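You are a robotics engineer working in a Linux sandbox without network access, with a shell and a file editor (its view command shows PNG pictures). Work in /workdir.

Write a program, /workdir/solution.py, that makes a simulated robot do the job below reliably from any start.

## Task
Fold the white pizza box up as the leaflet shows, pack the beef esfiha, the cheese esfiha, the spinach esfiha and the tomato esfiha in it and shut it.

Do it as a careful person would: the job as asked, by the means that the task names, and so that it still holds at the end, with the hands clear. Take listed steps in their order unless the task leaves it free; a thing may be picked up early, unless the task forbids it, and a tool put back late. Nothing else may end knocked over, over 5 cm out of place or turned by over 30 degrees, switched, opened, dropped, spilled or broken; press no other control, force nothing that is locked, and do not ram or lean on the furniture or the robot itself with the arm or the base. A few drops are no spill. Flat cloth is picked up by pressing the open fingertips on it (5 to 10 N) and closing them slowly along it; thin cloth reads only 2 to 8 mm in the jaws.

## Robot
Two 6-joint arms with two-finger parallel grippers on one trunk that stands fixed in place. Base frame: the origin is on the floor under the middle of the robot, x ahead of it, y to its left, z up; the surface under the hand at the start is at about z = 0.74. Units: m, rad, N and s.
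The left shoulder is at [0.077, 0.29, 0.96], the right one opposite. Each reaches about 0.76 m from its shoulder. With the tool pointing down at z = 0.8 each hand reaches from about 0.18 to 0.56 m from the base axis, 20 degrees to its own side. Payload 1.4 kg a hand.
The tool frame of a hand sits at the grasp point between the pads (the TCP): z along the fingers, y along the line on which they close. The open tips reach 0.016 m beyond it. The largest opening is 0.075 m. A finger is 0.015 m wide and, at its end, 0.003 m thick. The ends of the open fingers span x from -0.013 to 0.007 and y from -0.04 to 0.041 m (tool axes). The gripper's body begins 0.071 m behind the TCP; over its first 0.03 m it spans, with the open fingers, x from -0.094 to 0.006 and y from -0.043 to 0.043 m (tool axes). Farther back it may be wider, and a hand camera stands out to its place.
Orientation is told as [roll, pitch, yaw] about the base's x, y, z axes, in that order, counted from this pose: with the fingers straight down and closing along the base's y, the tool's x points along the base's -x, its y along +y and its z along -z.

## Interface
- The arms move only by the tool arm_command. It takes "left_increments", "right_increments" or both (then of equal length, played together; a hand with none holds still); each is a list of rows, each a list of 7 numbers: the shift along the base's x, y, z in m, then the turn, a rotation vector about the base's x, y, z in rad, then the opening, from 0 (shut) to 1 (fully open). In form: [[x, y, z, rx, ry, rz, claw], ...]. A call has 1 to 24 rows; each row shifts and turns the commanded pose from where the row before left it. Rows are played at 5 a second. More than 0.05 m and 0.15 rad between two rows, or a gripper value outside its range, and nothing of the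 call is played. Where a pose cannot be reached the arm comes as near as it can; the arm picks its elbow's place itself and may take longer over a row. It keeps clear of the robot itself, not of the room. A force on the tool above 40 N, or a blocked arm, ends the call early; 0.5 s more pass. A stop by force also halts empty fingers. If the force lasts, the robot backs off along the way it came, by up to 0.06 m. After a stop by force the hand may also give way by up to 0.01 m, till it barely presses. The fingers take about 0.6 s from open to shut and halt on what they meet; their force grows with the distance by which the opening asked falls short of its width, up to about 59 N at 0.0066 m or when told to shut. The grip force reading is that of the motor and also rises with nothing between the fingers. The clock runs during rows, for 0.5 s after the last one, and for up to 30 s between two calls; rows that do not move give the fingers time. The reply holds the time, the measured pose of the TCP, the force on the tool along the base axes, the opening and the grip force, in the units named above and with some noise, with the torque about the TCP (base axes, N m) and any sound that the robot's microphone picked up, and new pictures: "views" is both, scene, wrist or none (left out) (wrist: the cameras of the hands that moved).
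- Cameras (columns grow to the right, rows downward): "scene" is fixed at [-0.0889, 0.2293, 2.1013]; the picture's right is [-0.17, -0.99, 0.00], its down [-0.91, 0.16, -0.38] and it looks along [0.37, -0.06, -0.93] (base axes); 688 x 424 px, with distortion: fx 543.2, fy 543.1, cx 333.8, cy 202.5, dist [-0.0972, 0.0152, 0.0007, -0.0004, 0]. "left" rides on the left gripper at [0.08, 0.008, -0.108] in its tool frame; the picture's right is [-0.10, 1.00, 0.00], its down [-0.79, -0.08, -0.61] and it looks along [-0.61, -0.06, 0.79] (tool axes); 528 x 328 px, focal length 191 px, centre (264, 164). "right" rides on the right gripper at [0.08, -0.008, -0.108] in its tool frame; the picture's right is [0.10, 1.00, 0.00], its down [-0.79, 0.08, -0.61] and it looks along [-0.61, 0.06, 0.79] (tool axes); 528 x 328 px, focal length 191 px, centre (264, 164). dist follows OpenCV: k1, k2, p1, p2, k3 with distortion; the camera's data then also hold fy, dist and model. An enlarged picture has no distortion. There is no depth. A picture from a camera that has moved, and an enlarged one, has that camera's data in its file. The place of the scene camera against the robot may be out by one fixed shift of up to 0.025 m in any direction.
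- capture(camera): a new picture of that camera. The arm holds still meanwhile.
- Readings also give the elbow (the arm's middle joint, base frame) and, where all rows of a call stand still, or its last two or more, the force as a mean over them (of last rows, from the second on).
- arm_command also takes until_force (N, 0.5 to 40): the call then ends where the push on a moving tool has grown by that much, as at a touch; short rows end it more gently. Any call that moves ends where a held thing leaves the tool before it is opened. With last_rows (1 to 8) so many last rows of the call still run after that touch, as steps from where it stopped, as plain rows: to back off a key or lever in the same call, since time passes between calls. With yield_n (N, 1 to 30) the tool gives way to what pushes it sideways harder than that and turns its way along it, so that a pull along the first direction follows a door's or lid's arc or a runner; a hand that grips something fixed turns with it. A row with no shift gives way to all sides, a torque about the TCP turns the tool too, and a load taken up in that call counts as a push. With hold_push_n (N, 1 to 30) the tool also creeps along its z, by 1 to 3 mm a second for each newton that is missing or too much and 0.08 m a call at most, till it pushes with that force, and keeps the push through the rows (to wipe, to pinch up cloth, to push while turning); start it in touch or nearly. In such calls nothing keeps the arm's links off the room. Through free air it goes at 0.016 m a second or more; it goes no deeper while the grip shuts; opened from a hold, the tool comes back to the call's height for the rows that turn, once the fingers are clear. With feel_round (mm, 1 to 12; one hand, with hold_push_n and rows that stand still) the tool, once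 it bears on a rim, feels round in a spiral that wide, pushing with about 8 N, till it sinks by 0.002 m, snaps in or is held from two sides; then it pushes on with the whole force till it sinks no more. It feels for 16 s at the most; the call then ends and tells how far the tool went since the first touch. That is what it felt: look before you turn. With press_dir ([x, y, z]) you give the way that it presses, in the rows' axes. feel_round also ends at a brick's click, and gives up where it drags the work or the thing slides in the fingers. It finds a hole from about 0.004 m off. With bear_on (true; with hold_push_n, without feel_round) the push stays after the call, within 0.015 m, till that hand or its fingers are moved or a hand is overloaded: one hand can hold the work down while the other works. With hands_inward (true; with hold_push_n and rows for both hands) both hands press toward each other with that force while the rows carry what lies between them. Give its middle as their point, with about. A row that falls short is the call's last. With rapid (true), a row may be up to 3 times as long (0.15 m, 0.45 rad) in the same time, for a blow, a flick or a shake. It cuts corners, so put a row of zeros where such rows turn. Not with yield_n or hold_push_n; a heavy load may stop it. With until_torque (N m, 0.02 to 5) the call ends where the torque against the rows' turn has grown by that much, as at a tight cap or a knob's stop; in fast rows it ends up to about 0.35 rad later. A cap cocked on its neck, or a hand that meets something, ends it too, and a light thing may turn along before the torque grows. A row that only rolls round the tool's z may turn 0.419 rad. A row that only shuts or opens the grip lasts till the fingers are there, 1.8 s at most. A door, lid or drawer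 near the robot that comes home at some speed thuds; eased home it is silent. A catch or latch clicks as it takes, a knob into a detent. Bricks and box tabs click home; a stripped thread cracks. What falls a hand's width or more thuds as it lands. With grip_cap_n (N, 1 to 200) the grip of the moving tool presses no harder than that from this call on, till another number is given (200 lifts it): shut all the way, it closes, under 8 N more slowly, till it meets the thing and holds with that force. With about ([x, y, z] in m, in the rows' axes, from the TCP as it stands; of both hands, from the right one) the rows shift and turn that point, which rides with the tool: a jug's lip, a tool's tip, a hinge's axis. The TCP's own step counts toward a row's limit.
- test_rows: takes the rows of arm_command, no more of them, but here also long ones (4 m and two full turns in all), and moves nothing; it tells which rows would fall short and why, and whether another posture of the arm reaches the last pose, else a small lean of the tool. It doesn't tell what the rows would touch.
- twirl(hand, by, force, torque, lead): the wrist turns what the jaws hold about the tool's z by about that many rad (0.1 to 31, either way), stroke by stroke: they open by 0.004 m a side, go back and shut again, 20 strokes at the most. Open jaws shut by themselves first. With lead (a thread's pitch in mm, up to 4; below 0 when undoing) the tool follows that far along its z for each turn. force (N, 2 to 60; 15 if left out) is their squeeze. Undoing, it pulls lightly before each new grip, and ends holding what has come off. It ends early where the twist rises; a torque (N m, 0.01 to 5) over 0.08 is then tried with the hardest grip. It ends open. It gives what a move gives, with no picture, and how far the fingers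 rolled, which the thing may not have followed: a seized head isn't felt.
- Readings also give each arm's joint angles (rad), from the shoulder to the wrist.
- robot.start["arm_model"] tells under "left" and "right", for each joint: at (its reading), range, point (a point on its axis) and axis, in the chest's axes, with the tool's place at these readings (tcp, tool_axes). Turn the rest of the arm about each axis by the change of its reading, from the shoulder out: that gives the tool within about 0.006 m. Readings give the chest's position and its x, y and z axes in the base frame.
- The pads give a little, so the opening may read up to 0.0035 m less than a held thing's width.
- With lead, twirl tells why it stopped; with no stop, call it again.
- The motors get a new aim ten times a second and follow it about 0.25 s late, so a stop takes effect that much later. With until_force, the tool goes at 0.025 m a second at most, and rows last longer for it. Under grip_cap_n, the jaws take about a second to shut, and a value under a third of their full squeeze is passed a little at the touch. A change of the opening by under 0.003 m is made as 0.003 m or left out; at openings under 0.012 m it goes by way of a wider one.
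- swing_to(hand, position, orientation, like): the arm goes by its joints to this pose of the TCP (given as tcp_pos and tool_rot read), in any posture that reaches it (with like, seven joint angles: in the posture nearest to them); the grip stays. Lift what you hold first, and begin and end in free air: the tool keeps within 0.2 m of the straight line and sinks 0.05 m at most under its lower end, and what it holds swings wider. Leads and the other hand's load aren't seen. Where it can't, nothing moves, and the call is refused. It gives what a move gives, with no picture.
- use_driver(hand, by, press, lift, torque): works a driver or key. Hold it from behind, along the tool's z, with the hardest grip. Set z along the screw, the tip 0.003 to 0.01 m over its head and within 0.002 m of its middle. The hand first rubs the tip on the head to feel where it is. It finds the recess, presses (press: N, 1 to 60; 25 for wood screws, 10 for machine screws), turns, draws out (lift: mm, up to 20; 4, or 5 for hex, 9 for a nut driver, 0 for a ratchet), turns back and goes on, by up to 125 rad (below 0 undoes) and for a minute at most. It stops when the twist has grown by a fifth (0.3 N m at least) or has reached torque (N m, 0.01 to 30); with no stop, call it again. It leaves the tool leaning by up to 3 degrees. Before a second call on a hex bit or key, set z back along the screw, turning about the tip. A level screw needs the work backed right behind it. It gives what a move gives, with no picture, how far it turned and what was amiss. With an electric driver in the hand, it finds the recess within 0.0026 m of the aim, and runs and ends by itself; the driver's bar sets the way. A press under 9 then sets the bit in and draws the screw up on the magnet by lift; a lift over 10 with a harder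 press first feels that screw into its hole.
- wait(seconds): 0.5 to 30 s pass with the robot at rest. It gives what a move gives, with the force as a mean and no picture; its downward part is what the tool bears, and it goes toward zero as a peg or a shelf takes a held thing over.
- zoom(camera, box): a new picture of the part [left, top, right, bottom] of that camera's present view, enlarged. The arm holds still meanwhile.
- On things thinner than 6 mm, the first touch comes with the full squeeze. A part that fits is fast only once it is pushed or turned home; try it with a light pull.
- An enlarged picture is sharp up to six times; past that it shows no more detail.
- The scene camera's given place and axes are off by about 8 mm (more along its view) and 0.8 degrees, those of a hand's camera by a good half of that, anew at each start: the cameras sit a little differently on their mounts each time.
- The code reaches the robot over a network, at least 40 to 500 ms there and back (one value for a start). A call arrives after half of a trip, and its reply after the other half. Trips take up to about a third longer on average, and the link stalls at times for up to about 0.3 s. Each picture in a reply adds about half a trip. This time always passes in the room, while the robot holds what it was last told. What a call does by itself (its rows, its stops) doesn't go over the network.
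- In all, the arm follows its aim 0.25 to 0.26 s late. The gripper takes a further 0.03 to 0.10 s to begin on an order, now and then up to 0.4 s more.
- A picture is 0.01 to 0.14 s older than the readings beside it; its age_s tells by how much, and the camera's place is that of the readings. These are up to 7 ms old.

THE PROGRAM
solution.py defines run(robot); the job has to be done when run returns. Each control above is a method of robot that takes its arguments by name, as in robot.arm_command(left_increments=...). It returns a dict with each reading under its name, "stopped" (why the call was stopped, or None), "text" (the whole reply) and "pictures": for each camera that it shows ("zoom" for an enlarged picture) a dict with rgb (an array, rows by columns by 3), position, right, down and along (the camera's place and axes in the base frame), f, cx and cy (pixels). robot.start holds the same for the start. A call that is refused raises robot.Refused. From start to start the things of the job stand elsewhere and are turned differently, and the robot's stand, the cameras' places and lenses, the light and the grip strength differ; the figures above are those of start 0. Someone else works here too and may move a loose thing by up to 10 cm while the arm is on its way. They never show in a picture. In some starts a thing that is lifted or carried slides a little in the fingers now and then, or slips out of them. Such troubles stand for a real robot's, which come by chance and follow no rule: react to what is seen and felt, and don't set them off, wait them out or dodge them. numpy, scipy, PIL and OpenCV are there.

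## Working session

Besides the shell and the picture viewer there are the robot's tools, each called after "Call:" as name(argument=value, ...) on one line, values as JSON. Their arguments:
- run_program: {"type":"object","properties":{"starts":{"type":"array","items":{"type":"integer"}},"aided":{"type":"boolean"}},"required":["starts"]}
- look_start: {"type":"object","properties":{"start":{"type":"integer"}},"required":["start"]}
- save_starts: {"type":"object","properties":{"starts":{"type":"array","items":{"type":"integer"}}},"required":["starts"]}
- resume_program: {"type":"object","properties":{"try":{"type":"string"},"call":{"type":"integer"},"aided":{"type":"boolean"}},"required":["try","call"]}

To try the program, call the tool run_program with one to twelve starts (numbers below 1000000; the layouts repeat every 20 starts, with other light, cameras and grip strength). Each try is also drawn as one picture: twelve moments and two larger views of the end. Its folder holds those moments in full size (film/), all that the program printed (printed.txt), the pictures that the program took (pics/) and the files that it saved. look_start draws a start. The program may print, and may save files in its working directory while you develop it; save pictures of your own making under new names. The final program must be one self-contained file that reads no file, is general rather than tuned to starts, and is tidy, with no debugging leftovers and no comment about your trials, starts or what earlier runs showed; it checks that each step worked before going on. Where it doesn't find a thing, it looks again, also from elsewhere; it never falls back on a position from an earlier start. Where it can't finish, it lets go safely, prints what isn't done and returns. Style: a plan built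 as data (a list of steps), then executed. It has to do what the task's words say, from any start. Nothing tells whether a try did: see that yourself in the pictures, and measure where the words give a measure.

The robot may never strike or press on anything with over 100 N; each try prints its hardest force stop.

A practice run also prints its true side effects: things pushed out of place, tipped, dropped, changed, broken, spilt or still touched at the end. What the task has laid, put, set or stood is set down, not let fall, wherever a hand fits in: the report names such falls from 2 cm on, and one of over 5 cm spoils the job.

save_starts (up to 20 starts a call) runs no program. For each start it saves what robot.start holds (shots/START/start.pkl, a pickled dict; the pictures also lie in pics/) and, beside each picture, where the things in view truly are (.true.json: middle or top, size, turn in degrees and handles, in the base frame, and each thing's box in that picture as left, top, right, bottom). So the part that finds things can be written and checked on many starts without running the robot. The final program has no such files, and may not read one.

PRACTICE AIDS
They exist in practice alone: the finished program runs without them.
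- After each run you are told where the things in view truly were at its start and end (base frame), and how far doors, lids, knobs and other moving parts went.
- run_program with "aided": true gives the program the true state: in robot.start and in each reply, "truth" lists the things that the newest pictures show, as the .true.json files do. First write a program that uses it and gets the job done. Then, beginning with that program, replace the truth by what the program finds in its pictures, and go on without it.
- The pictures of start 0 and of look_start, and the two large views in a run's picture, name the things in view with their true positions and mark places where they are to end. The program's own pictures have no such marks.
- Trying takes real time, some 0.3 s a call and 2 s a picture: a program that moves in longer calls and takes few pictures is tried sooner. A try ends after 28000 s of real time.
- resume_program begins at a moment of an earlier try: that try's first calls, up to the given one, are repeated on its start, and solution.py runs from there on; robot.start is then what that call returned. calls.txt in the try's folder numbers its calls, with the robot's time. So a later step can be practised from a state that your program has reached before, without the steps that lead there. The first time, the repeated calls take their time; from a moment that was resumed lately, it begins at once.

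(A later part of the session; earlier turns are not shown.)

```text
truly, parts that move: white pizza box left side turns from 90 (shut) to 0 (open) degrees: 0 at the start, 0 to 146.7 on the way, 89.1 at the end; white pizza box front wall turns from 90 (shut) to 0 (open) degrees: -0 at the start, -1.2 to 90.6 on the way, 89.5 at the end; white pizza box back wall turns from 90 (shut) to 0 (open) degrees: -0 at the start, -2 to 90.5 on the way, 32.4 at the end; white pizza box left front ear turns from 90 (shut) to 0 (open) degrees: -0 at the start, -27.9 to 160.8 on the way, 89.6 at the end; white pizza box wall top turns from 90 (shut) to 0 (open) degrees: -0 at the start, -0.4 to 97.4 on the way, 80.4 at the end; white pizza box right side turns from 90 (shut) to 0 (open) degrees: 0 at the start, 0 to 145.8 on the way, 89.6 at the end; white pizza box left back ear turns from 90 (shut) to 0 (open) degrees: 0 at the start, -27.9 to 163.6 on the way, 90.6 at the end; white pizza box inner wall turns from 90 (shut) to 0 (open) degrees: 0 at the start, 0 to 109.6 on the way, 98.6 at the end
TIME 1084 cpu 85 sim 821 {'arm_command': 795, 'wait': 103, 'capture': 42, 'zoom': 10}

start 387: the program ran to its end; ended at 941 s after 475 calls; force stops 0; side effects: none; picture: runs/096_start387/film.png
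truly, at the start (base frame, m): white pizza box middle [0.377, 0.209, 0.741], turned -1.0 degrees; beef esfiha middle [0.501, -0.133, 0.752], turned 68.0 degrees; white pizza box inside top [0.377, 0.211, 0.743], turned -1.0 degrees; cheese esfiha middle [0.417, -0.159, 0.752], turned 138.0 degrees; spinach esfiha middle [0.376, -0.081, 0.752], turned -152.0 degrees; tomato esfiha middle [0.291, -0.107, 0.752], turned -82.0 degrees; white pizza box left side middle [0.261, 0.211, 0.741], turned to 0.0 degrees (shut 90.0, open 0.0); white pizza box front wall middle [0.375, 0.088, 0.741], turned to -0.0 degrees (shut 90.0, open 0.0); white pizza box wall top middle [0.374, 0.061, 0.741], turned to -0.0 degrees (shut 90.0, open 0.0); white pizza box left front ear middle [0.259, 0.089, 0.741], turned to -0.0 degrees (shut 90.0, open 0.0); white pizza box back wall middle [0.379, 0.33, 0.741], turned to -0.0 degrees (shut 90.0, open 0.0); white pizza box right side middle [0.493, 0.207, 0.741], turned to 0.0 degrees (shut 90.0, open 0.0); white pizza box inner wall middle [0.374, 0.034, 0.741], turned to 0.0 degrees (shut 90.0, open 0.0); white pizza box left back ear middle [0.264, 0.332, 0.741], turned to 0.0 degrees (shut 90.0, open 0.0); white pizza box right front ear middle [0.49, 0.085, 0.741], turned to -0.0 degrees (shut 90.0, open 0.0); white pizza box right back ear middle [0.495, 0.327, 0.741], turned to 0.0 degrees (shut 90.0, open 0.0)
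truly, at the end (base frame, m): white pizza box middle [0.331, 0.123, 0.741], turned -8.0 degrees; beef esfiha middle [0.501, -0.133, 0.752], turned 68.0 degrees; white pizza box inside top [0.331, 0.125, 0.743], turned -8.0 degrees; cheese esfiha middle [0.417, -0.159, 0.752], turned 138.0 degrees; spinach esfiha middle [0.376, -0.081, 0.752], turned -152.0 degrees; tomato esfiha middle [0.291, -0.107, 0.752], turned -82.0 degrees; white pizza box left lid wing middle [0.27, 0.324, 0.848], turned to 90.1 degrees (shut 90.0, open 0.0); white pizza box lid middle [0.357, 0.324, 0.832], turned to 9.1 degrees (shut 90.0, open 0.0); white pizza box left back ear middle [0.278, 0.224, 0.766], turned to 90.0 degrees (shut 90.0, open 0.0); white pizza box lid flap middle [0.368, 0.403, 0.91], turned to 1.5 degrees (shut 90.0, open 0.0); white pizza box left side middle [0.239, 0.135, 0.766], turned to 88.9 degrees (shut 90.0, open 0.0); white pizza box back wall middle [0.346, 0.239, 0.755], turned to 34.8 degrees (shut 90.0, open 0.0); white pizza box right lid wing middle [0.44, 0.302, 0.848], turned to 96.6 degrees (shut 90.0, open 0.0); white pizza box right back ear middle [0.407, 0.207, 0.766], turned to 90.0 degrees (shut 90.0, open 0.0); white pizza box wall top middle [0.318, 0.031, 0.79], turned to 80.1 degrees (shut 90.0, open 0.0); white pizza box inner wall middle [0.319, 0.034, 0.767], turned to 98.9 degrees (shut 90.0, open 0.0)
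truly, parts that move: white pizza box left side turns from 90 (shut) to 0 (open) degrees: 0 at the start, 0 to 145.5 on the way, 88.9 at the end; white pizza box front wall turns from 90 (shut) to 0 (open) degrees: -0 at the start, -1.5 to 90.8 on the way, 89.5 at the end; white pizza box wall top turns from 90 (shut) to 0 (open) degrees: -0 at the start, -0.5 to 97.7 on the way, 80.1 at the end; white pizza box left front ear turns from 90 (shut) to 0 (open) degrees: -0 at the start, -26.2 to 159.5 on the way, 89.6 at the end; white pizza box back wall turns from 90 (shut) to 0 (open) degrees: -0 at the start, -2 to 90.5 on the way, 34.8 at the end; white pizza box right side turns from 90 (shut) to 0 (open) degrees: 0 at the start, 0 to 144.6 on the way, 89.7 at the end; white pizza box inner wall turns from 90 (shut) to 0 (open) degrees: 0 at the start, 0 to 108.6 on the way, 98.9 at the end; white pizza box left back ear turns from 90 (shut) to 0 (open) degrees: 0 at the start, -26.2 to 163.1 on the way, 90 at the end
TIME 1181 cpu 93 sim 941 {'arm_command': 864, 'wait': 123, 'capture': 52, 'zoom': 12}

start 407: the program ran to its end; ended at 796 s after 459 calls; force stops 0; side effects: none; picture: runs/096_start407/film.png
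truly, at the start (base frame, m): white pizza box middle [0.377, 0.209, 0.741], turned -1.0 degrees; beef esfiha middle [0.501, -0.133, 0.752], turned 68.0 degrees; white pizza box inside top [0.377, 0.211, 0.743], turned -1.0 degrees; cheese esfiha middle [0.417, -0.159, 0.752], turned 138.0 degrees; spinach esfiha middle [0.376, -0.081, 0.752], turned -152.0 degrees; tomato esfiha middle [0.291, -0.107, 0.752], turned -82.0 degrees; esfiha tray middle [0.396, -0.12, 0.744], turned 68.0 degrees; white pizza box inner wall middle [0.374, 0.034, 0.741], turned to 0.0 degrees (shut 90.0, open 0.0); white pizza box wall top middle [0.374, 0.061, 0.741], turned to -0.0 degrees (shut 90.0, open 0.0); white pizza box left side middle [0.261, 0.211, 0.741], turned to 0.0 degrees (shut 90.0, open 0.0); white pizza box left front ear middle [0.259, 0.089, 0.741], turned to -0.0 degrees (shut 90.0, open 0.0); white pizza box front wall middle [0.375, 0.088, 0.741], turned to -0.0 degrees (shut 90.0, open 0.0); white pizza box left back ear middle [0.264, 0.332, 0.741], turned to 0.0 degrees (shut 90.0, open 0.0); white pizza box back wall middle [0.379, 0.33, 0.741], turned to -0.0 degrees (shut 90.0, open 0.0); white pizza box right front ear middle [0.49, 0.085, 0.741], turned to -0.0 degrees (shut 90.0, open 0.0); white pizza box right side middle [0.493, 0.207, 0.741], turned to 0.0 degrees (shut 90.0, open 0.0)
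truly, at the end (base frame, m): white pizza box middle [0.358, 0.121, 0.741], turned -8.0 degrees; beef esfiha middle [0.501, -0.133, 0.752], turned 68.0 degrees; white pizza box inside top [0.359, 0.123, 0.743], turned -8.0 degrees; cheese esfiha middle [0.417, -0.159, 0.752], turned 138.0 degrees; spinach esfiha middle [0.364, -0.117, 0.752], turned -149.0 degrees; tomato esfiha middle [0.291, -0.107, 0.752], turned -82.0 degrees; white pizza box left lid wing middle [0.298, 0.327, 0.844], turned to 88.8 degrees (shut 90.0, open 0.0); white pizza box lid middle [0.386, 0.325, 0.828], turned to 8.9 degrees (shut 90.0, open 0.0); white pizza box lid flap middle [0.397, 0.408, 0.901], turned to 1.5 degrees (shut 90.0, open 0.0); white pizza box left back ear middle [0.306, 0.222, 0.766], turned to 90.0 degrees (shut 90.0, open 0.0); white pizza box right lid wing middle [0.47, 0.304, 0.844], turned to 91.6 degrees (shut 90.0, open 0.0); white pizza box left side middle [0.267, 0.133, 0.766], turned to 88.9 degrees (shut 90.0, open 0.0); white pizza box back wall middle [0.374, 0.237, 0.754], turned to 32.3 degrees (shut 90.0, open 0.0); white pizza box right back ear middle [0.435, 0.205, 0.766], turned to 90.0 degrees (shut 90.0, open 0.0); white pizza box wall top middle [0.346, 0.028, 0.79], turned to 79.8 degrees (shut 90.0, open 0.0); white pizza box right side middle [0.45, 0.109, 0.766], turned to 89.0 degrees (shut 90.0, open 0.0)
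truly, parts that move: white pizza box inner wall turns from 90 (shut) to 0 (open) degrees: 0 at the start, 0 to 109.5 on the way, 99.2 at the end; white pizza box wall top turns from 90 (shut) to 0 (open) degrees: -0 at the start, -0.5 to 97.2 on the way, 79.8 at the end; white pizza box left side turns from 90 (shut) to 0 (open) degrees: 0 at the start, 0 to 147.3 on the way, 88.9 at the end; white pizza box left front ear turns from 90 (shut) to 0 (open) degrees: -0 at the start, -30.4 to 160 on the way, 89.6 at the end; white pizza box front wall turns from 90 (shut) to 0 (open) degrees: -0 at the start, -0.7 to 90.6 on the way, 89.5 at the end; white pizza box left back ear turns from 90 (shut) to 0 (open) degrees: 0 at the start, -30.4 to 162.9 on the way, 90 at the end; white pizza box back wall turns from 90 (shut) to 0 (open) degrees: -0 at the start, -1.8 to 90.5 on the way, 32.3 at the end; white pizza box right front ear turns from 90 (shut) to 0 (open) degrees: -0 at the start, -27.9 to 155.7 on the way, 89.6 at the end
TIME 1061 cpu 85 sim 796 {'arm_command': 772, 'wait': 105, 'capture': 38, 'zoom': 9}

start 364: the program ran to its end; ended at 1189 s after 648 calls; force stops 0; side effects: none; picture: runs/096_start364/film.png
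truly, at the start (base frame, m): white pizza box middle [0.304, 0.214, 0.741], turned -24.0 degrees; beef esfiha middle [0.242, -0.148, 0.752], turned -86.0 degrees; white pizza box inside top [0.305, 0.216, 0.743], turned -24.0 degrees; cheese esfiha middle [0.305, -0.087, 0.752], turned -16.0 degrees; spinach esfiha middle [0.377, -0.138, 0.752], turned 54.0 degrees; tomato esfiha middle [0.441, -0.077, 0.752], turned 124.0 degrees; white pizza box right side middle [0.41, 0.167, 0.741], turned to 0.0 degrees (shut 90.0, open 0.0); white pizza box front wall middle [0.255, 0.104, 0.741], turned to -0.0 degrees (shut 90.0, open 0.0); white pizza box right front ear middle [0.359, 0.055, 0.741], turned to -0.0 degrees (shut 90.0, open 0.0); white pizza box back wall middle [0.353, 0.325, 0.741], turned to -0.0 degrees (shut 90.0, open 0.0); white pizza box right back ear middle [0.458, 0.277, 0.741], turned to 0.0 degrees (shut 90.0, open 0.0); esfiha tray middle [0.341, -0.113, 0.744], turned -86.0 degrees; white pizza box wall top middle [0.244, 0.079, 0.741], turned to -0.0 degrees (shut 90.0, open 0.0); white pizza box left side middle [0.198, 0.261, 0.741], turned to 0.0 degrees (shut 90.0, open 0.0); white pizza box inner wall middle [0.233, 0.054, 0.741], turned to 0.0 degrees (shut 90.0, open 0.0); white pizza box left back ear middle [0.248, 0.371, 0.741], turned to 0.0 degrees (shut 90.0, open 0.0)
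truly, at the end (base frame, m): white pizza box middle [0.33, 0.107, 0.741], turned -14.0 degrees; beef esfiha middle [0.242, -0.148, 0.752], turned -86.0 degrees; white pizza box inside top [0.33, 0.109, 0.743], turned -14.0 degrees; cheese esfiha middle [0.305, -0.087, 0.752], turned -16.0 degrees; spinach esfiha middle [0.377, -0.138, 0.752], turned 54.0 degrees; tomato esfiha middle [0.441, -0.077, 0.752], turned 124.0 degrees; white pizza box left lid wing middle [0.292, 0.317, 0.846], turned to 91.2 degrees (shut 90.0, open 0.0); white pizza box lid middle [0.378, 0.306, 0.83], turned to 9.1 degrees (shut 90.0, open 0.0); white pizza box lid flap middle [0.398, 0.386, 0.904], turned to 0.3 degrees (shut 90.0, open 0.0); white pizza box left back ear middle [0.289, 0.213, 0.766], turned to 90.0 degrees (shut 90.0, open 0.0); white pizza box left side middle [0.241, 0.129, 0.766], turned to 89.5 degrees (shut 90.0, open 0.0); white pizza box right lid wing middle [0.46, 0.275, 0.846], turned to 91.9 degrees (shut 90.0, open 0.0); white pizza box back wall middle [0.357, 0.221, 0.755], turned to 33.2 degrees (shut 90.0, open 0.0); white pizza box right back ear middle [0.415, 0.182, 0.766], turned to 90.0 degrees (shut 90.0, open 0.0); white pizza box wall top middle [0.307, 0.016, 0.79], turned to 81.7 degrees (shut 90.0, open 0.0); white pizza box left front ear middle [0.247, 0.031, 0.766], turned to 89.6 degrees (shut 90.0, open 0.0)
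truly, parts that move: white pizza box right side turns from 90 (shut) to 0 (open) degrees: 0 at the start, 0 to 147.7 on the way, 88.8 at the end; white pizza box front wall turns from 90 (shut) to 0 (open) degrees: -0 at the start, -1.6 to 90.6 on the way, 89.5 at the end; white pizza box right front ear turns from 90 (shut) to 0 (open) degrees: -0 at the start, -31.7 to 157.2 on the way, 89.6 at the end; white pizza box back wall turns from 90 (shut) to 0 (open) degrees: -0 at the start, -1.1 to 90.5 on the way, 33.2 at the end; white pizza box right back ear turns from 90 (shut) to 0 (open) degrees: 0 at the start, -31.6 to 159.2 on the way, 90 at the end; white pizza box wall top turns from 90 (shut) to 0 (open) degrees: -0 at the start, -0.3 to 97.5 on the way, 81.7 at the end; white pizza box left side turns from 90 (shut) to 0 (open) degrees: 0 at the start, 0 to 146.6 on the way, 89.5 at the end; white pizza box inner wall turns from 90 (shut) to 0 (open) degrees: 0 at the start, 0 to 109.1 on the way, 97.4 at the end
While trying to raise the near side wall: a pose is out of reach.
While trying to raise the near side wall: a pose is out of reach.
While trying to raise the near side wall: a pose is out of reach.
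While trying to fold in the far wing: the edge slipped off the finger.
TIME 1513 cpu 163 sim 1189 {'arm_command': 1102, 'wait': 133, 'capture': 56, 'zoom': 9}

start 204: the program ran to its end; ended at 1209 s after 604 calls; force stops 0; side effects: none; picture: runs/096_start204/film.png
truly, at the start (base frame, m): white pizza box middle [0.304, 0.214, 0.741], turned -24.0 degrees; beef esfiha middle [0.242, -0.148, 0.752], turned -86.0 degrees; white pizza box inside top [0.305, 0.216, 0.743], turned -24.0 degrees; cheese esfiha middle [0.305, -0.087, 0.752], turned -16.0 degrees; spinach esfiha middle [0.377, -0.138, 0.752], turned 54.0 degrees; tomato esfiha middle [0.441, -0.077, 0.752], turned 124.0 degrees; white pizza box right side middle [0.41, 0.167, 0.741], turned to 0.0 degrees (shut 90.0, open 0.0); white pizza box right front ear middle [0.359, 0.055, 0.741], turned to -0.0 degrees (shut 90.0, open 0.0); white pizza box front wall middle [0.255, 0.104, 0.741], turned to -0.0 degrees (shut 90.0, open 0.0); white pizza box right back ear middle [0.458, 0.277, 0.741], turned to 0.0 degrees (shut 90.0, open 0.0); white pizza box back wall middle [0.353, 0.325, 0.741], turned to -0.0 degrees (shut 90.0, open 0.0); white pizza box wall top middle [0.244, 0.079, 0.741], turned to -0.0 degrees (shut 90.0, open 0.0); white pizza box inner wall middle [0.233, 0.054, 0.741], turned to 0.0 degrees (shut 90.0, open 0.0); white pizza box left side middle [0.198, 0.261, 0.741], turned to 0.0 degrees (shut 90.0, open 0.0); esfiha tray middle [0.341, -0.113, 0.744], turned -86.0 degrees; white pizza box left front ear middle [0.149, 0.15, 0.741], turned to -0.0 degrees (shut 90.0, open 0.0)
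truly, at the end (base frame, m): white pizza box middle [0.36, 0.086, 0.741], turned 13.0 degrees; beef esfiha middle [0.242, -0.148, 0.752], turned -86.0 degrees; white pizza box inside top [0.36, 0.088, 0.743], turned 13.0 degrees; cheese esfiha middle [0.305, -0.087, 0.752], turned -16.0 degrees; spinach esfiha middle [0.377, -0.138, 0.752], turned 54.0 degrees; tomato esfiha middle [0.441, -0.077, 0.752], turned 124.0 degrees; white pizza box left lid wing middle [0.233, 0.252, 0.849], turned to 90.4 degrees (shut 90.0, open 0.0); white pizza box lid middle [0.315, 0.282, 0.833], turned to 9.8 degrees (shut 90.0, open 0.0); white pizza box lid flap middle [0.297, 0.359, 0.911], turned to 0.2 degrees (shut 90.0, open 0.0); white pizza box left back ear middle [0.276, 0.162, 0.766], turned to 90.1 degrees (shut 90.0, open 0.0); white pizza box right lid wing middle [0.401, 0.291, 0.849], turned to 92.8 degrees (shut 90.0, open 0.0); white pizza box back wall middle [0.334, 0.199, 0.755], turned to 34.6 degrees (shut 90.0, open 0.0); white pizza box left side middle [0.271, 0.065, 0.766], turned to 88.7 degrees (shut 90.0, open 0.0); white pizza box right back ear middle [0.403, 0.191, 0.766], turned to 90.0 degrees (shut 90.0, open 0.0); white pizza box wall top middle [0.381, -0.005, 0.79], turned to 80.0 degrees (shut 90.0, open 0.0); white pizza box left front ear middle [0.32, -0.019, 0.766], turned to 89.6 degrees (shut 90.0, open 0.0)
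truly, parts that move: white pizza box right side turns from 90 (shut) to 0 (open) degrees: 0 at the start, 0 to 146.4 on the way, 89.1 at the end; white pizza box right front ear turns from 90 (shut) to 0 (open) degrees: -0 at the start, -27.9 to 155.4 on the way, 89.6 at the end; white pizza box front wall turns from 90 (shut) to 0 (open) degrees: -0 at the start, -0.9 to 90.6 on the way, 89.5 at the end; white pizza box right back ear turns from 90 (shut) to 0 (open) degrees: 0 at the start, -27.9 to 157.4 on the way, 90 at the end; white pizza box back wall turns from 90 (shut) to 0 (open) degrees: -0 at the start, -1 to 90.5 on the way, 34.6 at the end; white pizza box wall top turns from 90 (shut) to 0 (open) degrees: -0 at the start, -0.3 to 97.3 on the way, 80 at the end; white pizza box inner wall turns from 90 (shut) to 0 (open) degrees: 0 at the start, 0 to 108.8 on the way, 99 at the end; white pizza box left side turns from 90 (shut) to 0 (open) degrees: 0 at the start, 0 to 145.2 on the way, 88.7 at the end
While trying to raise the near side wall: a pose is out of reach.
While trying to raise the near side wall: a pose is out of reach.
While trying to raise the near side wall: a pose is out of reach.
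TIME 1519 cpu 168 sim 1208 {'arm_command': 1100, 'wait': 147, 'capture': 59, 'zoom': 10}

start 404: the program ran to its end; ended at 983 s after 517 calls; force stops 0; side effects: none; picture: runs/096_start404/film.png
truly, at the start (base frame, m): white pizza box middle [0.304, 0.214, 0.741], turned -24.0 degrees; beef esfiha middle [0.242, -0.148, 0.752], turned -86.0 degrees; white pizza box inside top [0.305, 0.216, 0.743], turned -24.0 degrees; cheese esfiha middle [0.305, -0.087, 0.752], turned -16.0 degrees; spinach esfiha middle [0.377, -0.138, 0.752], turned 54.0 degrees; tomato esfiha middle [0.441, -0.077, 0.752], turned 124.0 degrees; white pizza box front wall middle [0.255, 0.104, 0.741], turned to -0.0 degrees (shut 90.0, open 0.0); white pizza box wall top middle [0.244, 0.079, 0.741], turned to -0.0 degrees (shut 90.0, open 0.0); white pizza box right front ear middle [0.359, 0.055, 0.741], turned to -0.0 degrees (shut 90.0, open 0.0); white pizza box right side middle [0.41, 0.167, 0.741], turned to 0.0 degrees (shut 90.0, open 0.0); white pizza box inner wall middle [0.233, 0.054, 0.741], turned to 0.0 degrees (shut 90.0, open 0.0); esfiha tray middle [0.341, -0.113, 0.744], turned -86.0 degrees; white pizza box left front ear middle [0.149, 0.15, 0.741], turned to -0.0 degrees (shut 90.0, open 0.0); white pizza box left side middle [0.198, 0.261, 0.741], turned to 0.0 degrees (shut 90.0, open 0.0); white pizza box back wall middle [0.353, 0.325, 0.741], turned to -0.0 degrees (shut 90.0, open 0.0); white pizza box right back ear middle [0.458, 0.277, 0.741], turned to 0.0 degrees (shut 90.0, open 0.0)
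truly, at the end (base frame, m): white pizza box middle [0.335, 0.108, 0.741], turned -14.0 degrees; beef esfiha middle [0.242, -0.148, 0.752], turned -86.0 degrees; white pizza box inside top [0.335, 0.11, 0.743], turned -14.0 degrees; cheese esfiha middle [0.305, -0.087, 0.752], turned -16.0 degrees; spinach esfiha middle [0.377, -0.138, 0.752], turned 54.0 degrees; tomato esfiha middle [0.441, -0.077, 0.752], turned 124.0 degrees; white pizza box left lid wing middle [0.296, 0.318, 0.845], turned to 90.1 degrees (shut 90.0, open 0.0); white pizza box lid middle [0.383, 0.307, 0.829], turned to 8.9 degrees (shut 90.0, open 0.0); white pizza box lid flap middle [0.402, 0.387, 0.904], turned to 0.4 degrees (shut 90.0, open 0.0); white pizza box left back ear middle [0.294, 0.214, 0.766], turned to 90.1 degrees (shut 90.0, open 0.0); white pizza box left side middle [0.246, 0.13, 0.766], turned to 89.4 degrees (shut 90.0, open 0.0); white pizza box right lid wing middle [0.465, 0.277, 0.845], turned to 92.1 degrees (shut 90.0, open 0.0); white pizza box back wall middle [0.362, 0.222, 0.755], turned to 33.1 degrees (shut 90.0, open 0.0); white pizza box right back ear middle [0.42, 0.183, 0.766], turned to 90.1 degrees (shut 90.0, open 0.0); white pizza box wall top middle [0.313, 0.017, 0.79], turned to 80.6 degrees (shut 90.0, open 0.0); white pizza box left front ear middle [0.252, 0.032, 0.766], turned to 89.6 degrees (shut 90.0, open 0.0)
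truly, parts that move: white pizza box front wall turns from 90 (shut) to 0 (open) degrees: -0 at the start, -1.4 to 90.6 on the way, 89.5 at the end; white pizza box wall top turns from 90 (shut) to 0 (open) degrees: -0 at the start, -0.2 to 97.4 on the way, 80.6 at the end; white pizza box right front ear turns from 90 (shut) to 0 (open) degrees: -0 at the start, -28.5 to 154.5 on the way, 89.6 at the end; white pizza box right side turns from 90 (shut) to 0 (open) degrees: 0 at the start, 0 to 146.9 on the way, 88.7 at the end; white pizza box inner wall turns from 90 (shut) to 0 (open) degrees: 0 at the start, 0 to 109 on the way, 98.4 at the end; white pizza box left front ear turns from 90 (shut) to 0 (open) degrees: -0 at the start, -28 to 159.9 on the way, 89.6 at the end; white pizza box left side turns from 90 (shut) to 0 (open) degrees: 0 at the start, 0 to 146.8 on the way, 89.4 at the end; white pizza box back wall turns from 90 (shut) to 0 (open) degrees: -0 at the start, -0.8 to 90.5 on the way, 33.1 at the end
TIME 1312 cpu 133 sim 983 {'arm_command': 959, 'wait': 123, 'capture': 49, 'zoom': 9}

start 221: the program ran to its end; ended at 1090 s after 514 calls; force stops 0; side effects: none; picture: runs/096_start221/film.png
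truly, at the start (base frame, m): white pizza box middle [0.283, 0.127, 0.741], turned 0.0 degrees; beef esfiha middle [0.278, -0.182, 0.752], turned -150.0 degrees; white pizza box inside top [0.283, 0.129, 0.743], turned 0.0 degrees; cheese esfiha middle [0.36, -0.213, 0.752], turned -80.0 degrees; spinach esfiha middle [0.345, -0.3, 0.752], turned -10.0 degrees; tomato esfiha middle [0.427, -0.331, 0.752], turned 60.0 degrees; white pizza box front wall middle [0.283, 0.007, 0.741], turned to -0.0 degrees (shut 90.0, open 0.0); white pizza box wall top middle [0.282, -0.021, 0.741], turned to -0.0 degrees (shut 90.0, open 0.0); white pizza box inner wall middle [0.282, -0.048, 0.741], turned to 0.0 degrees (shut 90.0, open 0.0); esfiha tray middle [0.352, -0.257, 0.744], turned -150.0 degrees; white pizza box left front ear middle [0.167, 0.005, 0.741], turned to -0.0 degrees (shut 90.0, open 0.0); white pizza box right front ear middle [0.398, 0.004, 0.741], turned to -0.0 degrees (shut 90.0, open 0.0); white pizza box left side middle [0.167, 0.128, 0.741], turned to 0.0 degrees (shut 90.0, open 0.0); white pizza box right side middle [0.399, 0.127, 0.741], turned to 0.0 degrees (shut 90.0, open 0.0); white pizza box back wall middle [0.284, 0.248, 0.741], turned to -0.0 degrees (shut 90.0, open 0.0); white pizza box left back ear middle [0.168, 0.248, 0.741], turned to 0.0 degrees (shut 90.0, open 0.0)
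truly, at the end (base frame, m): white pizza box middle [0.373, 0.045, 0.741], turned -11.0 degrees; beef esfiha middle [0.278, -0.182, 0.752], turned -150.0 degrees; white pizza box inside top [0.373, 0.047, 0.743], turned -11.0 degrees; cheese esfiha middle [0.36, -0.213, 0.752], turned -80.0 degrees; spinach esfiha middle [0.345, -0.3, 0.752], turned -10.0 degrees; tomato esfiha middle [0.427, -0.331, 0.752], turned 60.0 degrees; white pizza box left lid wing middle [0.323, 0.248, 0.85], turned to 89.1 degrees (shut 90.0, open 0.0); white pizza box lid middle [0.411, 0.242, 0.834], turned to 9.7 degrees (shut 90.0, open 0.0); white pizza box left back ear middle [0.327, 0.149, 0.766], turned to 90.1 degrees (shut 90.0, open 0.0); white pizza box lid flap middle [0.426, 0.319, 0.913], turned to 1.5 degrees (shut 90.0, open 0.0); white pizza box left side middle [0.283, 0.063, 0.766], turned to 89.0 degrees (shut 90.0, open 0.0); white pizza box back wall middle [0.395, 0.159, 0.755], turned to 35.3 degrees (shut 90.0, open 0.0); white pizza box right lid wing middle [0.493, 0.215, 0.85], turned to 92.3 degrees (shut 90.0, open 0.0); white pizza box right back ear middle [0.454, 0.124, 0.766], turned to 90.1 degrees (shut 90.0, open 0.0); white pizza box wall top middle [0.355, -0.047, 0.79], turned to 79.8 degrees (shut 90.0, open 0.0); esfiha tray middle [0.352, -0.257, 0.744], turned -150.0 degrees
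truly, parts that move: white pizza box front wall turns from 90 (shut) to 0 (open) degrees: -0 at the start, -0.6 to 90.8 on the way, 89.5 at the end; white pizza box wall top turns from 90 (shut) to 0 (open) degrees: -0 at the start, -0.2 to 97.9 on the way, 79.8 at the end; white pizza box inner wall turns from 90 (shut) to 0 (open) degrees: 0 at the start, 0 to 109.5 on the way, 99.2 at the end; white pizza box left front ear turns from 90 (shut) to 0 (open) degrees: -0 at the start, -22.9 to 157.2 on the way, 89.6 at the end; white pizza box right front ear turns from 90 (shut) to 0 (open) degrees: -0 at the start, -31.2 to 157.9 on the way, 89.6 at the end; white pizza box left side turns from 90 (shut) to 0 (open) degrees: 0 at the start, 0 to 144.4 on the way, 89 at the end; white pizza box right side turns from 90 (shut) to 0 (open) degrees: 0 at the start, 0 to 147.5 on the way, 88.7 at the end; white pizza box back wall turns from 90 (shut) to 0 (open) degrees: -0 at the start, -0.5 to 90.5 on the way, 35.3 at the end
While trying to raise the near side wall: a pose is out of reach.
TIME 1374 cpu 163 sim 1090 {'arm_command': 954, 'wait': 131, 'capture': 53, 'zoom': 12}

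start 214: the program ran to its end; ended at 843 s after 451 calls; force stops 0; side effects: none; picture: runs/096_start214/film.png
truly, at the start (base frame, m): white pizza box middle [0.42, 0.145, 0.741], turned -15.0 degrees; beef esfiha middle [0.377, -0.262, 0.752], turned -71.0 degrees; white pizza box inside top [0.421, 0.147, 0.743], turned -15.0 degrees; cheese esfiha middle [0.423, -0.187, 0.752], turned -1.0 degrees; spinach esfiha middle [0.506, -0.217, 0.752], turned 69.0 degrees; tomato esfiha middle [0.552, -0.142, 0.752], turned 139.0 degrees; white pizza box left front ear middle [0.276, 0.058, 0.741], turned to -0.0 degrees (shut 90.0, open 0.0); white pizza box front wall middle [0.388, 0.029, 0.741], turned to -0.0 degrees (shut 90.0, open 0.0); white pizza box left side middle [0.309, 0.176, 0.741], turned to 0.0 degrees (shut 90.0, open 0.0); esfiha tray middle [0.465, -0.202, 0.744], turned -71.0 degrees; white pizza box wall top middle [0.381, 0.003, 0.741], turned to -0.0 degrees (shut 90.0, open 0.0); white pizza box inner wall middle [0.374, -0.023, 0.741], turned to 0.0 degrees (shut 90.0, open 0.0); white pizza box right front ear middle [0.499, -0.003, 0.741], turned to -0.0 degrees (shut 90.0, open 0.0); white pizza box left back ear middle [0.341, 0.292, 0.741], turned to 0.0 degrees (shut 90.0, open 0.0); white pizza box right side middle [0.532, 0.115, 0.741], turned to 0.0 degrees (shut 90.0, open 0.0); white pizza box back wall middle [0.452, 0.262, 0.741], turned to -0.0 degrees (shut 90.0, open 0.0)
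truly, at the end (base frame, m): white pizza box middle [0.372, 0.056, 0.741], turned -7.0 degrees; beef esfiha middle [0.377, -0.262, 0.752], turned -71.0 degrees; white pizza box inside top [0.372, 0.058, 0.743], turned -7.0 degrees; cheese esfiha middle [0.423, -0.187, 0.752], turned -1.0 degrees; spinach esfiha middle [0.506, -0.217, 0.752], turned 69.0 degrees; tomato esfiha middle [0.552, -0.142, 0.752], turned 139.0 degrees; white pizza box left lid wing middle [0.31, 0.257, 0.848], turned to 90.0 degrees (shut 90.0, open 0.0); white pizza box lid middle [0.398, 0.257, 0.833], turned to 9.4 degrees (shut 90.0, open 0.0); white pizza box left back ear middle [0.319, 0.157, 0.766], turned to 90.1 degrees (shut 90.0, open 0.0); white pizza box lid flap middle [0.408, 0.335, 0.91], turned to 1.5 degrees (shut 90.0, open 0.0); white pizza box left side middle [0.28, 0.068, 0.766], turned to 88.9 degrees (shut 90.0, open 0.0); white pizza box back wall middle [0.387, 0.172, 0.755], turned to 34.6 degrees (shut 90.0, open 0.0); white pizza box right lid wing middle [0.481, 0.235, 0.848], turned to 95.4 degrees (shut 90.0, open 0.0); white pizza box right back ear middle [0.448, 0.14, 0.766], turned to 90.1 degrees (shut 90.0, open 0.0); white pizza box wall top middle [0.36, -0.036, 0.79], turned to 79.0 degrees (shut 90.0, open 0.0); white pizza box left front ear middle [0.297, -0.028, 0.766], turned to 89.6 degrees (shut 90.0, open 0.0)
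truly, parts that move: white pizza box left front ear turns from 90 (shut) to 0 (open) degrees: -0 at the start, -25.6 to 158.2 on the way, 89.6 at the end; white pizza box front wall turns from 90 (shut) to 0 (open) degrees: -0 at the start, -3.1 to 90.8 on the way, 89.5 at the end; white pizza box left side turns from 90 (shut) to 0 (open) degrees: 0 at the start, 0 to 145.3 on the way, 88.9 at the end; white pizza box wall top turns from 90 (shut) to 0 (open) degrees: -0 at the start, -0.2 to 97.2 on the way, 79 at the end; white pizza box inner wall turns from 90 (shut) to 0 (open) degrees: 0 at the start, 0 to 110.8 on the way, 100 at the end; white pizza box right front ear turns from 90 (shut) to 0 (open) degrees: -0 at the start, -25.1 to 158.2 on the way, 89.6 at the end; white pizza box left back ear turns from 90 (shut) to 0 (open) degrees: 0 at the start, -25.4 to 163.2 on the way, 90.1 at the end; white pizza box right side turns from 90 (shut) to 0 (open) degrees: 0 at the start, 0 to 145.2 on the way, 88.7 at the end
TIME 1172 cpu 79 sim 842 {'arm_command': 875, 'wait': 118, 'capture': 46, 'zoom': 10}

start 326: the program ran to its end; ended at 967 s after 520 calls; force stops 0; side effects: none; picture: runs/096_start326/film.png
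truly, at the start (base frame, m): white pizza box middle [0.512, 0.13, 0.741], turned 9.0 degrees; beef esfiha middle [0.42, -0.204, 0.752], turned -97.0 degrees; white pizza box inside top [0.512, 0.131, 0.743], turned 9.0 degrees; cheese esfiha middle [0.495, -0.157, 0.752], turned -27.0 degrees; spinach esfiha middle [0.555, -0.221, 0.752], turned 43.0 degrees; tomato esfiha middle [0.63, -0.174, 0.752], turned 113.0 degrees; white pizza box left side middle [0.398, 0.112, 0.741], turned to 0.0 degrees (shut 90.0, open 0.0); white pizza box left back ear middle [0.379, 0.23, 0.741], turned to 0.0 degrees (shut 90.0, open 0.0); white pizza box left front ear middle [0.417, -0.009, 0.741], turned to -0.0 degrees (shut 90.0, open 0.0); esfiha tray middle [0.525, -0.189, 0.744], turned -97.0 degrees; white pizza box back wall middle [0.493, 0.249, 0.741], turned to -0.0 degrees (shut 90.0, open 0.0); white pizza box front wall middle [0.531, 0.01, 0.741], turned to -0.0 degrees (shut 90.0, open 0.0); white pizza box inner wall middle [0.539, -0.043, 0.741], turned to 0.0 degrees (shut 90.0, open 0.0); white pizza box wall top middle [0.535, -0.017, 0.741], turned to -0.0 degrees (shut 90.0, open 0.0); white pizza box left lid wing middle [0.37, 0.35, 0.741], turned to 0.0 degrees (shut 90.0, open 0.0); white pizza box lid middle [0.475, 0.363, 0.741], turned to 0.0 degrees (shut 90.0, open 0.0)
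truly, at the end (base frame, m): white pizza box middle [0.354, 0.096, 0.741], turned 1.0 degrees; beef esfiha middle [0.42, -0.204, 0.752], turned -97.0 degrees; white pizza box inside top [0.354, 0.098, 0.743], turned 1.0 degrees; cheese esfiha middle [0.495, -0.157, 0.752], turned -27.0 degrees; spinach esfiha middle [0.555, -0.221, 0.752], turned 43.0 degrees; tomato esfiha middle [0.63, -0.174, 0.752], turned 113.0 degrees; white pizza box left lid wing middle [0.265, 0.286, 0.848], turned to 91.1 degrees (shut 90.0, open 0.0); white pizza box lid flap middle [0.351, 0.377, 0.91], turned to 0.6 degrees (shut 90.0, open 0.0); white pizza box lid middle [0.352, 0.298, 0.833], turned to 9.1 degrees (shut 90.0, open 0.0); white pizza box left back ear middle [0.288, 0.189, 0.766], turned to 90.1 degrees (shut 90.0, open 0.0); white pizza box right lid wing middle [0.438, 0.288, 0.848], turned to 93.6 degrees (shut 90.0, open 0.0); white pizza box back wall middle [0.353, 0.212, 0.755], turned to 34.9 degrees (shut 90.0, open 0.0); white pizza box left side middle [0.262, 0.095, 0.766], turned to 89.3 degrees (shut 90.0, open 0.0); white pizza box right back ear middle [0.418, 0.19, 0.766], turned to 90.1 degrees (shut 90.0, open 0.0); white pizza box wall top middle [0.354, 0.002, 0.79], turned to 79.1 degrees (shut 90.0, open 0.0); white pizza box right side middle [0.446, 0.097, 0.766], turned to 88.7 degrees (shut 90.0, open 0.0)
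truly, parts that move: white pizza box left side turns from 90 (shut) to 0 (open) degrees: 0 at the start, 0 to 146.8 on the way, 89.3 at the end; white pizza box left back ear turns from 90 (shut) to 0 (open) degrees: 0 at the start, -27.9 to 163.1 on the way, 90.1 at the end; white pizza box left front ear turns from 90 (shut) to 0 (open) degrees: -0 at the start, -27.9 to 157.7 on the way, 89.6 at the end; white pizza box back wall turns from 90 (shut) to 0 (open) degrees: -0 at the start, -0.9 to 90.5 on the way, 34.9 at the end; white pizza box front wall turns from 90 (shut) to 0 (open) degrees: -0 at the start, -0.1 to 90.6 on the way, 89.5 at the end; white pizza box inner wall turns from 90 (shut) to 0 (open) degrees: 0 at the start, -0.1 to 109.6 on the way, 99.8 at the end; white pizza box wall top turns from 90 (shut) to 0 (open) degrees: -0 at the start, -0.2 to 97.4 on the way, 79.1 at the end; white pizza box left lid wing turns from 90 (shut) to 0 (open) degrees: 0 at the start, 0 to 164.2 on the way, 91.1 at the end
While trying to roll the front wall over the ears: the edge slipped off the finger.
TIME 1237 cpu 102 sim 967 {'arm_command': 902, 'wait': 139, 'capture': 49, 'zoom': 10}

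start 212: the program ran to its end; ended at 1157 s after 510 calls; force stops 0; side effects: none; picture: runs/096_start212/film.png
truly, at the start (base frame, m): white pizza box middle [0.468, 0.239, 0.741], turned 16.0 degrees; beef esfiha middle [0.407, -0.183, 0.752], turned -84.0 degrees; white pizza box inside top [0.467, 0.24, 0.743], turned 16.0 degrees; cheese esfiha middle [0.468, -0.12, 0.752], turned -14.0 degrees; spinach esfiha middle [0.542, -0.169, 0.752], turned 56.0 degrees; tomato esfiha middle [0.604, -0.106, 0.752], turned 126.0 degrees; esfiha tray middle [0.505, -0.145, 0.744], turned -84.0 degrees; white pizza box left side middle [0.356, 0.207, 0.741], turned to 0.0 degrees (shut 90.0, open 0.0); white pizza box left front ear middle [0.39, 0.09, 0.741], turned to -0.0 degrees (shut 90.0, open 0.0); white pizza box left back ear middle [0.324, 0.323, 0.741], turned to 0.0 degrees (shut 90.0, open 0.0); white pizza box front wall middle [0.501, 0.122, 0.741], turned to -0.0 degrees (shut 90.0, open 0.0); white pizza box wall top middle [0.508, 0.096, 0.741], turned to -0.0 degrees (shut 90.0, open 0.0); white pizza box inner wall middle [0.515, 0.07, 0.741], turned to 0.0 degrees (shut 90.0, open 0.0); white pizza box back wall middle [0.435, 0.355, 0.741], turned to -0.0 degrees (shut 90.0, open 0.0); white pizza box left lid wing middle [0.301, 0.441, 0.741], turned to 0.0 degrees (shut 90.0, open 0.0); white pizza box right side middle [0.579, 0.27, 0.741], turned to 0.0 degrees (shut 90.0, open 0.0)
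truly, at the end (base frame, m): white pizza box middle [0.373, 0.055, 0.741], turned -5.0 degrees; beef esfiha middle [0.407, -0.183, 0.752], turned -84.0 degrees; white pizza box inside top [0.373, 0.056, 0.743], turned -5.0 degrees; cheese esfiha middle [0.468, -0.12, 0.752], turned -14.0 degrees; spinach esfiha middle [0.542, -0.169, 0.752], turned 56.0 degrees; tomato esfiha middle [0.604, -0.106, 0.752], turned 126.0 degrees; white pizza box left lid wing middle [0.303, 0.252, 0.849], turned to 90.6 degrees (shut 90.0, open 0.0); white pizza box lid middle [0.391, 0.255, 0.833], turned to 9.2 degrees (shut 90.0, open 0.0); white pizza box lid flap middle [0.398, 0.334, 0.912], turned to 1.5 degrees (shut 90.0, open 0.0); white pizza box left back ear middle [0.317, 0.153, 0.766], turned to 90.0 degrees (shut 90.0, open 0.0); white pizza box left side middle [0.282, 0.063, 0.766], turned to 89.3 degrees (shut 90.0, open 0.0); white pizza box right lid wing middle [0.475, 0.237, 0.849], turned to 93.6 degrees (shut 90.0, open 0.0); white pizza box back wall middle [0.383, 0.17, 0.755], turned to 35.3 degrees (shut 90.0, open 0.0); white pizza box right back ear middle [0.446, 0.142, 0.766], turned to 90.0 degrees (shut 90.0, open 0.0); white pizza box wall top middle [0.365, -0.039, 0.79], turned to 81.1 degrees (shut 90.0, open 0.0); white pizza box right side middle [0.465, 0.047, 0.766], turned to 88.8 degrees (shut 90.0, open 0.0)
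truly, parts that move: white pizza box left side turns from 90 (shut) to 0 (open) degrees: 0 at the start, 0 to 146.9 on the way, 89.3 at the end; white pizza box left front ear turns from 90 (shut) to 0 (open) degrees: -0 at the start, -28.3 to 157.8 on the way, 89.6 at the end; white pizza box left back ear turns from 90 (shut) to 0 (open) degrees: 0 at the start, -28.3 to 163.2 on the way, 90 at the end; white pizza box front wall turns from 90 (shut) to 0 (open) degrees: -0 at the start, -1.9 to 90.8 on the way, 89.5 at the end; white pizza box wall top turns from 90 (shut) to 0 (open) degrees: -0 at the start, -0.3 to 97.6 on the way, 81.1 at the end; white pizza box inner wall turns from 90 (shut) to 0 (open) degrees: 0 at the start, 0 to 109.5 on the way, 98 at the end; white pizza box back wall turns from 90 (shut) to 0 (open) degrees: -0 at the start, -2.2 to 90.5 on the way, 35.3 at the end; white pizza box left lid wing turns from 90 (shut) to 0 (open) degrees: 0 at the start, 0 to 162.2 on the way, 90.6 at the end
While trying to raise the near side wall: no clear way for the hands.
While trying to raise the near side wall: no clear way for the hands.
While trying to fold in the far front ear: no clear way for the hands.
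While trying to fold in the far front ear: no clear way for the hands.
TIME 1381 cpu 170 sim 1156 {'arm_command': 941, 'wait': 145, 'capture': 60, 'zoom': 12}
```

```bash
cd /workdir; ls dev | head -80; wc -l dev/{kin,model,vis,world,space,find,rig,eyes,job,steps,main}.py; grep -n MOVED runs/096_start327/brief.txt runs/096_start407/brief.txt | head -20
```

```text
b.sh
ba.py
ba2.py
build.sh
devlib.py
devrig.py
dry.py
dryall.sh
e1.py
e10.py
e11.py
e12.py
e13.py
e14.py
e15.py
e16.py
e17.py
e18.py
e19.py
e2.py
e20.py
e21.py
e22.py
e23.py
e24.py
e25.py
e3.py
e30.py
e31.py
e32.py
e33.py
e4.py
e5.py
e6.py
e7.py
e8.py
e9.py
ed.py
ends_089.png
ends_090.png
eyes.py
final.py
final_089.py
final_093.py
final_095.py
find.py
job.py
job_rock.py
job_twistwing.py
kin.py
lg.py
main.py
model.py
mont.py
mot.py
old1
old2
old3
old4
old5
p1.py
p2.py
p3.py
p4.py
p5.py
replay.py
rig.py
scan.py
space.py
steps.py
t1.py
t10.py
t11.py
t12.py
t13.py
t14.py
t15.py
t16.py
t17.py
t18.py
   137 dev/kin.py
    57 dev/model.py
   272 dev/vis.py
   161 dev/world.py
   107 dev/space.py
    85 dev/find.py
   195 dev/rig.py
   151 dev/eyes.py
   622 dev/job.py
   124 dev/steps.py
    14 dev/main.py
  1925 total
runs/096_start327/brief.txt:11:MOVED 161 spinach esf [-20. -39.   0.]
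runs/096_start327/brief.txt:33:MOVED 326 white pizza [ -7. -96.   0.]
runs/096_start407/brief.txt:27:MOVED 288 spinach esf [ -8. -23.   0.]
runs/096_start407/brief.txt:28:MOVED 289 spinach esf [ -4. -13.   0.]
runs/096_start407/brief.txt:38:MOVED 325 white pizza [ -5. -92.   0.]
runs/096_start407/brief.txt:45:MOVED 375 white pizza [-21.  -3.   0.]
```

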